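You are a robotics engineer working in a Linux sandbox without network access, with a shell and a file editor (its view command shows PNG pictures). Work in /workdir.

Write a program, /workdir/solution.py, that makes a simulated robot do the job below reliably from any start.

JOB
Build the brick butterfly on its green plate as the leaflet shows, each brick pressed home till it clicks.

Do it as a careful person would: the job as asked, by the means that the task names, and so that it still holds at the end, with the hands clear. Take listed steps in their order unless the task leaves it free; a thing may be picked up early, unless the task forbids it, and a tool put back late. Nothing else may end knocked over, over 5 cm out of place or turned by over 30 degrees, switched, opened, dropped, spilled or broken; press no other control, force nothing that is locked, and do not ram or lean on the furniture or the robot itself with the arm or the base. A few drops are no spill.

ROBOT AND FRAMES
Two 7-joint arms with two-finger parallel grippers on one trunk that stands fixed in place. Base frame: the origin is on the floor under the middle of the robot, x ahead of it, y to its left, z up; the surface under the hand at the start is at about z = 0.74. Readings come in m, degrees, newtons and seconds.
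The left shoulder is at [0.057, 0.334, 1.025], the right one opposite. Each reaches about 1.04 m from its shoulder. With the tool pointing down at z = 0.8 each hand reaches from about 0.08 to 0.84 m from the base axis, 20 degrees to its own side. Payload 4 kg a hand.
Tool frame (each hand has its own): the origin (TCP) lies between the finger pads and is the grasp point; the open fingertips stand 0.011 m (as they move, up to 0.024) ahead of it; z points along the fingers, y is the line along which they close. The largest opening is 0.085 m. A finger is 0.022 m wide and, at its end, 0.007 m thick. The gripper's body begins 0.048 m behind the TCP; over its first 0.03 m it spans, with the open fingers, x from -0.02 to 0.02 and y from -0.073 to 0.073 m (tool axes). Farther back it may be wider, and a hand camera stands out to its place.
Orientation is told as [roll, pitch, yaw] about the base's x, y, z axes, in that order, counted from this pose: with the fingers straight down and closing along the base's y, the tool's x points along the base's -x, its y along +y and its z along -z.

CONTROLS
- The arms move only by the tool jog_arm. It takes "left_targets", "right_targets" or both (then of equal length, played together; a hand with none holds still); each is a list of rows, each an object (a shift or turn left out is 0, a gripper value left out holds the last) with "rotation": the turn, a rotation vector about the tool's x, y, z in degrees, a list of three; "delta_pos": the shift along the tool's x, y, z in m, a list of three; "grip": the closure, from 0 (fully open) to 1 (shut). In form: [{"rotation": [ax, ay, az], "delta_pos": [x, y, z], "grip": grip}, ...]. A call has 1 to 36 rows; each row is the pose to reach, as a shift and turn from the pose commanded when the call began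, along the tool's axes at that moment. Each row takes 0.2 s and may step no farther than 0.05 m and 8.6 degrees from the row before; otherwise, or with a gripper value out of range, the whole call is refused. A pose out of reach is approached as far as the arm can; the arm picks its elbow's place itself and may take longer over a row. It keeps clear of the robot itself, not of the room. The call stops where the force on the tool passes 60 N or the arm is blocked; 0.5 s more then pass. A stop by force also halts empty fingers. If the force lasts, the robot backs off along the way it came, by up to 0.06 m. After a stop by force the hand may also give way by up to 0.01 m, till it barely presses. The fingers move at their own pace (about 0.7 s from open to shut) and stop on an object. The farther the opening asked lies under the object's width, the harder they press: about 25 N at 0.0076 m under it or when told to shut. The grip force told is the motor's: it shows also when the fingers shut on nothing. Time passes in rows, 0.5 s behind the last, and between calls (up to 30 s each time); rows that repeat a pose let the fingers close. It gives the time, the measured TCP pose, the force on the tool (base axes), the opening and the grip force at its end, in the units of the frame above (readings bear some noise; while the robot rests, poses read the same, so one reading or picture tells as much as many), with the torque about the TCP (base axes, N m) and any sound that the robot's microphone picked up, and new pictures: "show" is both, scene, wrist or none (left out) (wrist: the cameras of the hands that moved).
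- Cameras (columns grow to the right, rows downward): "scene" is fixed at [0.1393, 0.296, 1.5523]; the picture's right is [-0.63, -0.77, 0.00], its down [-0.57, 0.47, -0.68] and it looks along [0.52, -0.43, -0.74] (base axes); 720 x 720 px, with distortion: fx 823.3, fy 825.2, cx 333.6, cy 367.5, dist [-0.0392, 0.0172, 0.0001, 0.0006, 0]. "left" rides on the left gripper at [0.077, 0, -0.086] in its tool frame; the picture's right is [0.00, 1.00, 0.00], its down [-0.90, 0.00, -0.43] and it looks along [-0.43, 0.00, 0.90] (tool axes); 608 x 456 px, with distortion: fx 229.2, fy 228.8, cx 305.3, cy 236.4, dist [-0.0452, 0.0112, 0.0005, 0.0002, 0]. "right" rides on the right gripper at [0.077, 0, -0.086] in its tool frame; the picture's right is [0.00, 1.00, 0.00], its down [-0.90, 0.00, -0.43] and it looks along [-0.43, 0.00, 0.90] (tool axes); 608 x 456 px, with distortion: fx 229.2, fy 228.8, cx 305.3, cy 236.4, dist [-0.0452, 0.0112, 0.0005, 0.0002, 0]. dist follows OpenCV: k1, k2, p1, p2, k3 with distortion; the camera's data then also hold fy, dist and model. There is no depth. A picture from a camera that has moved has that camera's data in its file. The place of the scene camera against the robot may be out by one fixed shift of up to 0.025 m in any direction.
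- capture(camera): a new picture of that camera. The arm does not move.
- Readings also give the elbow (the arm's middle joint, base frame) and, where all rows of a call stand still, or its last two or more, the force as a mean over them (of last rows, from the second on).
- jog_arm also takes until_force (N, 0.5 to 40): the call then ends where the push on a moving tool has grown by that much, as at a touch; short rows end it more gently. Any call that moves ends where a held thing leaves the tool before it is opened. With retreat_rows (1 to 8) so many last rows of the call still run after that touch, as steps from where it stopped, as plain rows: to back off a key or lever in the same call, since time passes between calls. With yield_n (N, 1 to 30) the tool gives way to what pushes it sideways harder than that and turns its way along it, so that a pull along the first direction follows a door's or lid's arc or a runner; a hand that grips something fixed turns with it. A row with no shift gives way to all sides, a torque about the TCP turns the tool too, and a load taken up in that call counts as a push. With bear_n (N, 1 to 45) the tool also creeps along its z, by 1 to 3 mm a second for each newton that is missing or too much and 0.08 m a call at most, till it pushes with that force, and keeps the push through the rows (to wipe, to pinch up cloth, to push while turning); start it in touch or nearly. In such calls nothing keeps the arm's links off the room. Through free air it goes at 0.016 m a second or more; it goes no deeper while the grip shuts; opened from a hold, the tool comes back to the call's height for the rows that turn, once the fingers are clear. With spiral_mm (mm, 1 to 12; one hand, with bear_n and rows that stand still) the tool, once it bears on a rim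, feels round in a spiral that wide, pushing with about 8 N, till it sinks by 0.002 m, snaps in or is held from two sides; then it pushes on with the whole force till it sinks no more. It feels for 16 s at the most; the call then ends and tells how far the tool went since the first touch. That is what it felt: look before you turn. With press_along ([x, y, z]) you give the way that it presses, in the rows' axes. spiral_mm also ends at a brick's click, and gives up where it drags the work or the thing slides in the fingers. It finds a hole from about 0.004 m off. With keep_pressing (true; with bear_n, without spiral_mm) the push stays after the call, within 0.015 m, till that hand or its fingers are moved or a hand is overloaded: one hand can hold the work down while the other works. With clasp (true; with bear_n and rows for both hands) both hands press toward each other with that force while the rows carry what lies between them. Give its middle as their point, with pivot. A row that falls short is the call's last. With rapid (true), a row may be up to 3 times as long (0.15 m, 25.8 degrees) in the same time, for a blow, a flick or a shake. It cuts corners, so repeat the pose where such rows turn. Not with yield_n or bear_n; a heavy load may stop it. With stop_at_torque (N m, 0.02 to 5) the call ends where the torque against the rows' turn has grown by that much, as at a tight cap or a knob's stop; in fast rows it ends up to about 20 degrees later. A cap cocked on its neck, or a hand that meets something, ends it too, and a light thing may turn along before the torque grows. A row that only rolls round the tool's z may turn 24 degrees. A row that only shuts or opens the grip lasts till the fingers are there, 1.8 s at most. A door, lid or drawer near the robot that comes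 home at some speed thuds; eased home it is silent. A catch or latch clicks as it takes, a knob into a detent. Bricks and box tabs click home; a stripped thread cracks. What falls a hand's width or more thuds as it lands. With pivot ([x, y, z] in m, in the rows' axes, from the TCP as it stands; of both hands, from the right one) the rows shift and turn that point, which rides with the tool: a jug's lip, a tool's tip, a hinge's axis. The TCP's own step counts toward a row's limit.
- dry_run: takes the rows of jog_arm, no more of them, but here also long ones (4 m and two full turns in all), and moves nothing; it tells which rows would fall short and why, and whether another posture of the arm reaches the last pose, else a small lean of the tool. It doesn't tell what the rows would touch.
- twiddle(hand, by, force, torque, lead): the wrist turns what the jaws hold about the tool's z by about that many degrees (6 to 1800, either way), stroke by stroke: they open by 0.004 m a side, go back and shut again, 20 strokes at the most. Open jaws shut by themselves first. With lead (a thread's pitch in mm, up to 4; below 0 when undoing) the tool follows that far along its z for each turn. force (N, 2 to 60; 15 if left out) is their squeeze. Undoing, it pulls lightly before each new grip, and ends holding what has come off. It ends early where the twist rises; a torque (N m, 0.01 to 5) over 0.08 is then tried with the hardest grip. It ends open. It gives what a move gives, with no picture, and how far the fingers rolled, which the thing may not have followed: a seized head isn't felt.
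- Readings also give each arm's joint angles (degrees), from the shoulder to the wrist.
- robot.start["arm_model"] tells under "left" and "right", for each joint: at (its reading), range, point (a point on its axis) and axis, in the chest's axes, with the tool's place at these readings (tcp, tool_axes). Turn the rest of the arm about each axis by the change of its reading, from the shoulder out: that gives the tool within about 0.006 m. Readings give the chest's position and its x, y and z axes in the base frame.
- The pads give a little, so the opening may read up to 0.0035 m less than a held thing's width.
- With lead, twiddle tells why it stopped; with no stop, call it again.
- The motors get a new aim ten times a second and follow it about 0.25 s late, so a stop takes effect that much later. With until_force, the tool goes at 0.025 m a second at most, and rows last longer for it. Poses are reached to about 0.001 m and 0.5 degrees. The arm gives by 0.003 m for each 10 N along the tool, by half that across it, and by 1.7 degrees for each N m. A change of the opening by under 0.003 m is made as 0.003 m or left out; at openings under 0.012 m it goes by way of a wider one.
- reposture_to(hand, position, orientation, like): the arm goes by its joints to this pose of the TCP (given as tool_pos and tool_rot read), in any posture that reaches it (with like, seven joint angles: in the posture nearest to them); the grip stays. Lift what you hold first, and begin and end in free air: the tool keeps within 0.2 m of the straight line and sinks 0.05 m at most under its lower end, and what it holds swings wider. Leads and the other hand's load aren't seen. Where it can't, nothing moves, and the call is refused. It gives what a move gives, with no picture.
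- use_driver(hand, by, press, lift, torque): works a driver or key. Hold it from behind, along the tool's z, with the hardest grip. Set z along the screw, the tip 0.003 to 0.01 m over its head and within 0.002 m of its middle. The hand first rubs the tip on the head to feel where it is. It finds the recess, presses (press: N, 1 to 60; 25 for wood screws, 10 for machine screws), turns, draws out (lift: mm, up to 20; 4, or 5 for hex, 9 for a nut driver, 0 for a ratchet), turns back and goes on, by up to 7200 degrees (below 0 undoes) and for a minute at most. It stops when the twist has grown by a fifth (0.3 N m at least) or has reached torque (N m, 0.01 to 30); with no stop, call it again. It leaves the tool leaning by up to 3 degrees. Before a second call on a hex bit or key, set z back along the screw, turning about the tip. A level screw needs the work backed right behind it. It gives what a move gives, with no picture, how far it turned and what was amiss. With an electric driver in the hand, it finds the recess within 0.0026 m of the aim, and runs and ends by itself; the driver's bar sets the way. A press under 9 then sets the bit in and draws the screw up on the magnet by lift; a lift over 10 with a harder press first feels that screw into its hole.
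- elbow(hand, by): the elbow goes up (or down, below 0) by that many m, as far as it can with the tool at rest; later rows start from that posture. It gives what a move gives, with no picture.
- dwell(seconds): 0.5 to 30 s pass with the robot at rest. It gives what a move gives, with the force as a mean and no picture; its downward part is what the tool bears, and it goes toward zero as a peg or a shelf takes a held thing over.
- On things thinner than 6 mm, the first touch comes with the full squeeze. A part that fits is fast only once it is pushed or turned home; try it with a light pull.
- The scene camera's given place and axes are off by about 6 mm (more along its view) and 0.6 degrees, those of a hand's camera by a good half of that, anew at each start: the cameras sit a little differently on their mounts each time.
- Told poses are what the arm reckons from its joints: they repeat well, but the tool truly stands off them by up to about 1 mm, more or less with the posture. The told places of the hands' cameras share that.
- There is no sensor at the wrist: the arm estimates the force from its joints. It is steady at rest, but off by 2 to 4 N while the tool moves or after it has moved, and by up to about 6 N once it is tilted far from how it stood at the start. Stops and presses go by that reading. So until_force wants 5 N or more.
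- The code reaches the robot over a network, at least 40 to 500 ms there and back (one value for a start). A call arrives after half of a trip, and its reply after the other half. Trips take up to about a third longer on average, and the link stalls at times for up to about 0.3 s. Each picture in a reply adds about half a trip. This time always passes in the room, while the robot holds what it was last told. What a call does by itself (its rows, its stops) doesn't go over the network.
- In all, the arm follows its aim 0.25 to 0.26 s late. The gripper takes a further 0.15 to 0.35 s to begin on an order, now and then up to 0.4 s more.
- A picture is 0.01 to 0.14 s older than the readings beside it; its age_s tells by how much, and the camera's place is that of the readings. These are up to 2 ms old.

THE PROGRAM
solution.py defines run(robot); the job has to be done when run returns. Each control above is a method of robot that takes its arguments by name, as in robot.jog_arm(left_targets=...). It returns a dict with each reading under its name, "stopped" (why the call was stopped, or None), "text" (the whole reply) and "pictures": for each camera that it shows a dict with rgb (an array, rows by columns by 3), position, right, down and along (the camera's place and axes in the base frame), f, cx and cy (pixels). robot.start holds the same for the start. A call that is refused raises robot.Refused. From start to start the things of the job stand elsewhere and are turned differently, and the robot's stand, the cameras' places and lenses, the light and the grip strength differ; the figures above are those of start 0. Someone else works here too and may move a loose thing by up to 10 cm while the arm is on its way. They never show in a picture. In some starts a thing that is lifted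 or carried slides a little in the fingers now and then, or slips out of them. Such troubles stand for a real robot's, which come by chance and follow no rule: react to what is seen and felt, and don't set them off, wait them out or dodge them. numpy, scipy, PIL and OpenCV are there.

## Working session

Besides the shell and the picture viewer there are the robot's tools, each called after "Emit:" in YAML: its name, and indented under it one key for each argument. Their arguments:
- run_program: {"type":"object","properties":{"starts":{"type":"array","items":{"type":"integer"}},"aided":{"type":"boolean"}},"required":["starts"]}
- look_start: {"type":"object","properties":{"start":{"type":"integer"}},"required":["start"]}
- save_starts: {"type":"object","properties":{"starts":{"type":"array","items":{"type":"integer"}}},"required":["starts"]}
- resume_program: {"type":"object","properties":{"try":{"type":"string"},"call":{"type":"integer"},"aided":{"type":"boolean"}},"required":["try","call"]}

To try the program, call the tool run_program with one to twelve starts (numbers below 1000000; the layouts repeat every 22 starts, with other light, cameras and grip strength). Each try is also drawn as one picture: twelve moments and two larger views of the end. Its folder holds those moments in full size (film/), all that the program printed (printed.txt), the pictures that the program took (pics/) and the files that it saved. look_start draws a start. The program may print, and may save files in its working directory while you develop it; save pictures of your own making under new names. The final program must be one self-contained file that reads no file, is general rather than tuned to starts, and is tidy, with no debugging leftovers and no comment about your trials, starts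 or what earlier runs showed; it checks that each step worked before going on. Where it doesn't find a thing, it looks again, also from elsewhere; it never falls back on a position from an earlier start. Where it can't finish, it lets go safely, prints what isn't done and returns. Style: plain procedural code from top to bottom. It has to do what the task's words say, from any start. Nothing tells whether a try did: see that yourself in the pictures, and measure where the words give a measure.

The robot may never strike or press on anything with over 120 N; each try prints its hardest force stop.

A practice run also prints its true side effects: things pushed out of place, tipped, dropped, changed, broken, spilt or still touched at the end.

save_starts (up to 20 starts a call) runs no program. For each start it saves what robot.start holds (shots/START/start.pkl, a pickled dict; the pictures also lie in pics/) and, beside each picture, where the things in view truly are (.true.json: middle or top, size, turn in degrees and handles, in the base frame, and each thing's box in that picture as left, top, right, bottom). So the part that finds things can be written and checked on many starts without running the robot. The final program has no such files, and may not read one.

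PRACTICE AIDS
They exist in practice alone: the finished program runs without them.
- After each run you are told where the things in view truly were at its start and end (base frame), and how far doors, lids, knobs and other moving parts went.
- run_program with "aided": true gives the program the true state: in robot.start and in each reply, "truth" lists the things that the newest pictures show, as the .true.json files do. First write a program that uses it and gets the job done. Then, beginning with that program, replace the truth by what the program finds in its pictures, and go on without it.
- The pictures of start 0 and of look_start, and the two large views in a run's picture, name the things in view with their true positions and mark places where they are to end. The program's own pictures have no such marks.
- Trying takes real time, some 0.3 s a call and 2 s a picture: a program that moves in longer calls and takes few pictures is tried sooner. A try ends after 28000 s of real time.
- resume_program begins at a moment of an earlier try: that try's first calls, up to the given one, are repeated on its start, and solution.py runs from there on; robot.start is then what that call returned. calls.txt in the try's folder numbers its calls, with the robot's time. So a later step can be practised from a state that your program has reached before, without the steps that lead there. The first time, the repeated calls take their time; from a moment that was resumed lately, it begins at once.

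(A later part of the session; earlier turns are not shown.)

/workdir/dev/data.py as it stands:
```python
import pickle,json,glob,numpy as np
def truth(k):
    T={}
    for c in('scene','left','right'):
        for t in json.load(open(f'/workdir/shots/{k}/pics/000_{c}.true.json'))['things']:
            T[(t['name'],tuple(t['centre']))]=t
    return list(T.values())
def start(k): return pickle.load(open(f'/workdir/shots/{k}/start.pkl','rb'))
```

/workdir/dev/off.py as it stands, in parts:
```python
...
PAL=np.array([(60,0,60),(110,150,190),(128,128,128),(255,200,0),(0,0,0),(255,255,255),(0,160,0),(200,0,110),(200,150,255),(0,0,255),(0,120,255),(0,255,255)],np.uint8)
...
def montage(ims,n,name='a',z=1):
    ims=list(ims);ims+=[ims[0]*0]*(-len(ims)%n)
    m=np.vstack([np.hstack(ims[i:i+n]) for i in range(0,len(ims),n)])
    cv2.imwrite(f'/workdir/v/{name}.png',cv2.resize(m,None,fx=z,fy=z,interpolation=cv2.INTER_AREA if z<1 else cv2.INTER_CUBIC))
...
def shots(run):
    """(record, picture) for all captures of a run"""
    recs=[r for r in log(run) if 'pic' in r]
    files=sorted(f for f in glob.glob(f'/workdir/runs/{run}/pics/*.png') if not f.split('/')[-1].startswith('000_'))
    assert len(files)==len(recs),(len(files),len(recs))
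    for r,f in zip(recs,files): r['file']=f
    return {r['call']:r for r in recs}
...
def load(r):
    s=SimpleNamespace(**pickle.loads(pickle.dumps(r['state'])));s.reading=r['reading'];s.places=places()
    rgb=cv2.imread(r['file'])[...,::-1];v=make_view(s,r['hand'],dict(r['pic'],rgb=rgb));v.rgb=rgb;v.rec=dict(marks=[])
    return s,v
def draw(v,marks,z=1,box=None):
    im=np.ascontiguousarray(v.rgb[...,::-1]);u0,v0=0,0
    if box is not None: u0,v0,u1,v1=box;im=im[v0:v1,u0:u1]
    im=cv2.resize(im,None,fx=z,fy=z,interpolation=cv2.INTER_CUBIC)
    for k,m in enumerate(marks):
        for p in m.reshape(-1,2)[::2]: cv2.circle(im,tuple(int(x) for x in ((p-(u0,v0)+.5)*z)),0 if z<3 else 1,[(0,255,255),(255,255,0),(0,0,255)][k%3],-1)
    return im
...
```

View /workdir/runs/015_start3/film.png

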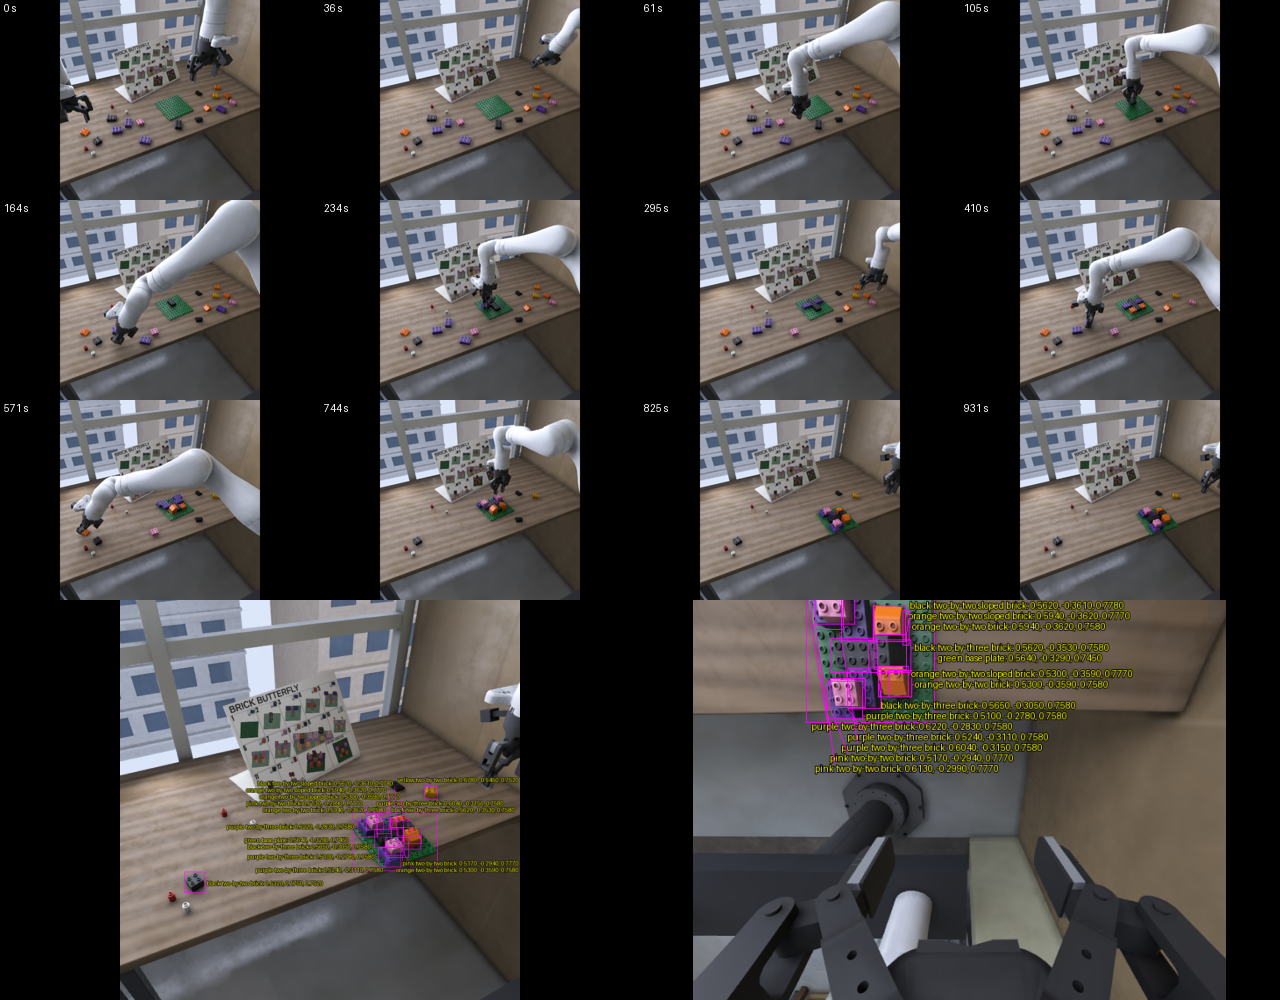

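```bash
cd /workdir && grep -E "PRESS|calib|touch|bring|!" runs/015_start14/out.txt | cut -c1-170 | head -20; awk '/===== 9/{f=1} f' runs/015_start14/out.txt | cut -c1-200 | head -32
```

```text
[28 t63] touch 0.0004999999999999536
[37 t85] calibration right [ 0.    4.89 -5.71] [-0.16  0.12 -0.08] worst 0.5821929057286124
[53 t119]   PRESS 2x3 [0. 0.] off [-0.16 -0.09] [ 0.2  -0.09] h1 3.3 False h2 -4.0 CLICK
[90 t204]   PRESS 2x3 [0. 0.] off [-0.48  0.04] [ 0.08 -0.12] h1 3.4 False h2 -4.0 CLICK
[111 t248]   PRESS 2x3 [0. 0.] off [ 0.03 -0.03] [ 0.05 -0.8 ] h1 3.4 False h2 -3.4 CLICK
[132 t296]   PRESS 2x3 [0. 0.] off [-0.01  0.29] [0.07 0.23] h1 3.1 False h2 -3.7 CLICK
[153 t336]   PRESS 2x2 [0. 0.] off [ 0.18 -0.2 ] [ 0.16 -0.14] h1 3.1 False h2 -3.7 CLICK
[207 t445]   PRESS 2x2 [0. 0.] off [-0.13  0.42] [-0.06  0.37] h1 2.9 False h2 -4.3 CLICK
[238 t506]   PRESS 2x3 [0. 0.] off [-0.04 -0.02] [ 0.02 -0.25] h1 3.7 False h2 -4.1 CLICK
[269 t569]   PRESS 2x3 [0. 0.] off [0.1  0.49] [0.02 0.54] h1 3.7 False h2 -3.6 CLICK
[300 t630]   PRESS slope [0. 0.] off [ 0.21 -0.43] [-0.19 -0.29] h1 4.4 False h2 -8.6 CLICK
[305 t639] ===== 9 orange slope
[308 t648]   identify orange | 2x2 [840.2 172.1 740.4  67. ] sc 3.5 cov 2.6 sh 0.56 st [37 36  0  3] | slope [840.3 171.8 740.6 -24.4] sc 3.3 cov 2.6 sh 0.59 st [34  2]
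[310 t652]   identify orange | slope [834.1 169.6 740.3 178.8] sc 2.7 cov 2.7 sh 0.46 st [ 0 36] | slope [834.5 170.2 740.5  86.1] sc 2.4 cov 2.7 sh 0.52 st [ 36 -10]
[333 t696]   plate [ 642.86 -209.62  740.45    0.13    0.19   33.67] share 0.91 wrong 3
[333 t696] survey 11 front 0.5020000000000001 pink 518,65 pink 746,-358 red 636,-13 orange 834,169 black 720,194 black 604,-575 yellow 799,-55 red 914,111 black 662,-596 white 678,-62 white 682,3
[336 t706]   identify orange | slope [839.9 172.1 740.6  66.5] sc 5.6 cov 2.8 sh 0.93 st [35 35] | 2x2 [839.9 172.1 740.5  66.8] sc 3.1 cov 2.6 sh 0.51 st [36 35 -1  1]
[338 t711]   identify orange | 2x2 [830.8 175.9 741.   75.5] sc 4.0 cov 2.9 sh 0.28 st [7 5 7 7] | slope [831.4 174.7 740.5  66.6] sc 2.9 cov 3.0 sh 0.43 st [3 5]
[361 t755]   plate [ 642.97 -209.72  740.77    0.12    0.15   33.66] share 0.91 wrong 4
[361 t755] survey 11 front 0.5000000000000001 pink 516,66 pink 747,-358 red 638,-18 orange 833,171 black 605,-577 black 718,192 red 915,110 black 662,-598 yellow 800,-56 white 681,-4 white 680,-61
[364 t765]   identify orange | slope [834.6 167.3 740.3 105.2] sc 3.5 cov 2.4 sh 0.59 st [36  7] | 2x2 [839.9 172.2 740.5  66.8] sc 3.0 cov 2.5 sh 0.49 st [35 36  0  1]
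[366 t769]   identify orange | slope [833.8 169.  740.3  93.4] sc 3.6 cov 3.2 sh 0.59 st [36  5] | slope [ 834.   169.4  740.7 -179.4] sc 3.0 cov 3.1 sh 0.50 st [ 1 36]
[366 t769] ferry orange slope [0.83 0.17] ('left', 'x', 0.0475, np.float64(2.155612570988338))
[368 t774]   plate [ 643.26 -214.18  739.47    0.38    0.04   33.53] share 0.89 wrong 6
[368 t774]   plate [ 643.26 -214.18  739.47    0.38    0.04   33.53] share 0.89 wrong 6
[391 t819]   plate [ 643.2  -209.95  740.88    0.11    0.15   33.66] share 0.91 wrong 1
[391 t819] survey 11 front 0.5020000000000001 pink 516,65 pink 747,-358 red 639,-18 orange 833,166 black 605,-575 red 914,111 yellow 801,-56 black 718,194 black 664,-597 white 678,-61 white 682,-3
[394 t829]   identify orange | slope [836.1 169.4 740.4  90.9] sc 3.4 cov 3.1 sh 0.54 st [36  6] | slope [ 834.9  167.9  740.  -169.6] sc 2.9 cov 3.2 sh 0.46 st [ 1 36]
[394 t829] ferry orange slope [0.84 0.17] ('left', 'x', 0.0475, np.float64(2.155583271676079))
[396 t834]   plate [ 643.28 -214.3   739.58    0.37    0.14   33.53] share 0.88 wrong 5
[396 t834]   plate [ 643.28 -214.3   739.58    0.37    0.14   33.53] share 0.88 wrong 5
[419 t879]   plate [ 643.19 -210.01  740.72    0.11    0.17   33.66] share 0.91 wrong 3
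[419 t879] survey 11 front 0.5020000000000001 pink 518,65 pink 747,-358 red 636,-14 orange 834,168 black 719,193 black 604,-577 red 915,111 yellow 800,-56 black 664,-596 white 678,-62 white 685,-4
[422 t889]   identify orange | slope [835.7 169.4 740.9  93.1] sc 3.3 cov 2.1 sh 0.54 st [37  8] | 2x2 [839.9 172.1 740.5  66.9] sc 3.2 cov 2.1 sh 0.57 st [37 36 -1  1]
[424 t893]   identify orange | slope [833.8 169.7 740.7  90.6] sc 3.4 cov 2.8 sh 0.59 st [36  3] | slope [ 833.8  169.6  740.8 -179.2] sc 2.6 cov 2.9 sh 0.41 st [ 0 36]
[447 t937]   plate [ 643.09 -210.07  740.41    0.09    0.12   33.66] share 0.92 wrong 2
[447 t937] survey 11 front 0.5020000000000001 pink 518,66 pink 748,-358 red 639,-18 orange 832,172 black 604,-576 black 718,193 red 915,110 black 662,-598 yellow 800,-56 white 682,-3 white 681,-60
[450 t947]   identify orange | slope [ 834.2  166.9  740.3 -162.5] sc 2.9 cov 2.8 sh 0.48 st [ 2 36] | slope [836.2 169.6 740.6  90.3] sc 2.7 cov 2.5 sh 0.46 st [36  1]
[452 t951]   identify orange | slope [835.8 171.1 740.1  77.8] sc 3.1 cov 2.6 sh 0.52 st [38  4] | slope [835.1 170.7 740.7 171.6] sc 2.7 cov 2.6 sh 0.46 st [ 0 37]
[475 t995]   plate [ 642.99 -210.36  740.55    0.06    0.22   33.64] share 0.92 wrong 3
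[475 t995] survey 11 front 0.5020000000000001 pink 517,65 pink 748,-360 red 640,-20 orange 835,167 black 605,-576 red 915,110 yellow 801,-56 black 719,195 black 662,-598 white 678,-62 white 683,-3
[478 t1005]   identify orange | slope [ 832.6  172.8  740.6 -105.2] sc 2.1 cov 2.5 sh 0.41 st [6 2] | slope [834.3 174.5 740.7  66.4] sc 2.1 cov 2.5 sh 0.49 st [0 4]
[480 t1009]   identify orange | slope [833.9 169.2 740.5  92.2] sc 3.3 cov 2.7 sh 0.54 st [38  5] | slope [ 833.1  168.2  740.6 -171.9] sc 3.1 cov 2.7 sh 0.54 st [ 2 38]
```

```bash
cd /workdir/dev && python - <<'E'
from off import *
sh=shots('015_start14');ims=[]
for c in (308,336,368):
    s,v=load(sh[c]);ims+=[draw(v,[],2,(180,90,430,290)),cv2.resize(PAL[v.labels][90:290,180:430],None,fx=2,fy=2,interpolation=0)]
montage(ims[0::2]+ims[1::2],3)
E
```

```text
(no output)
```

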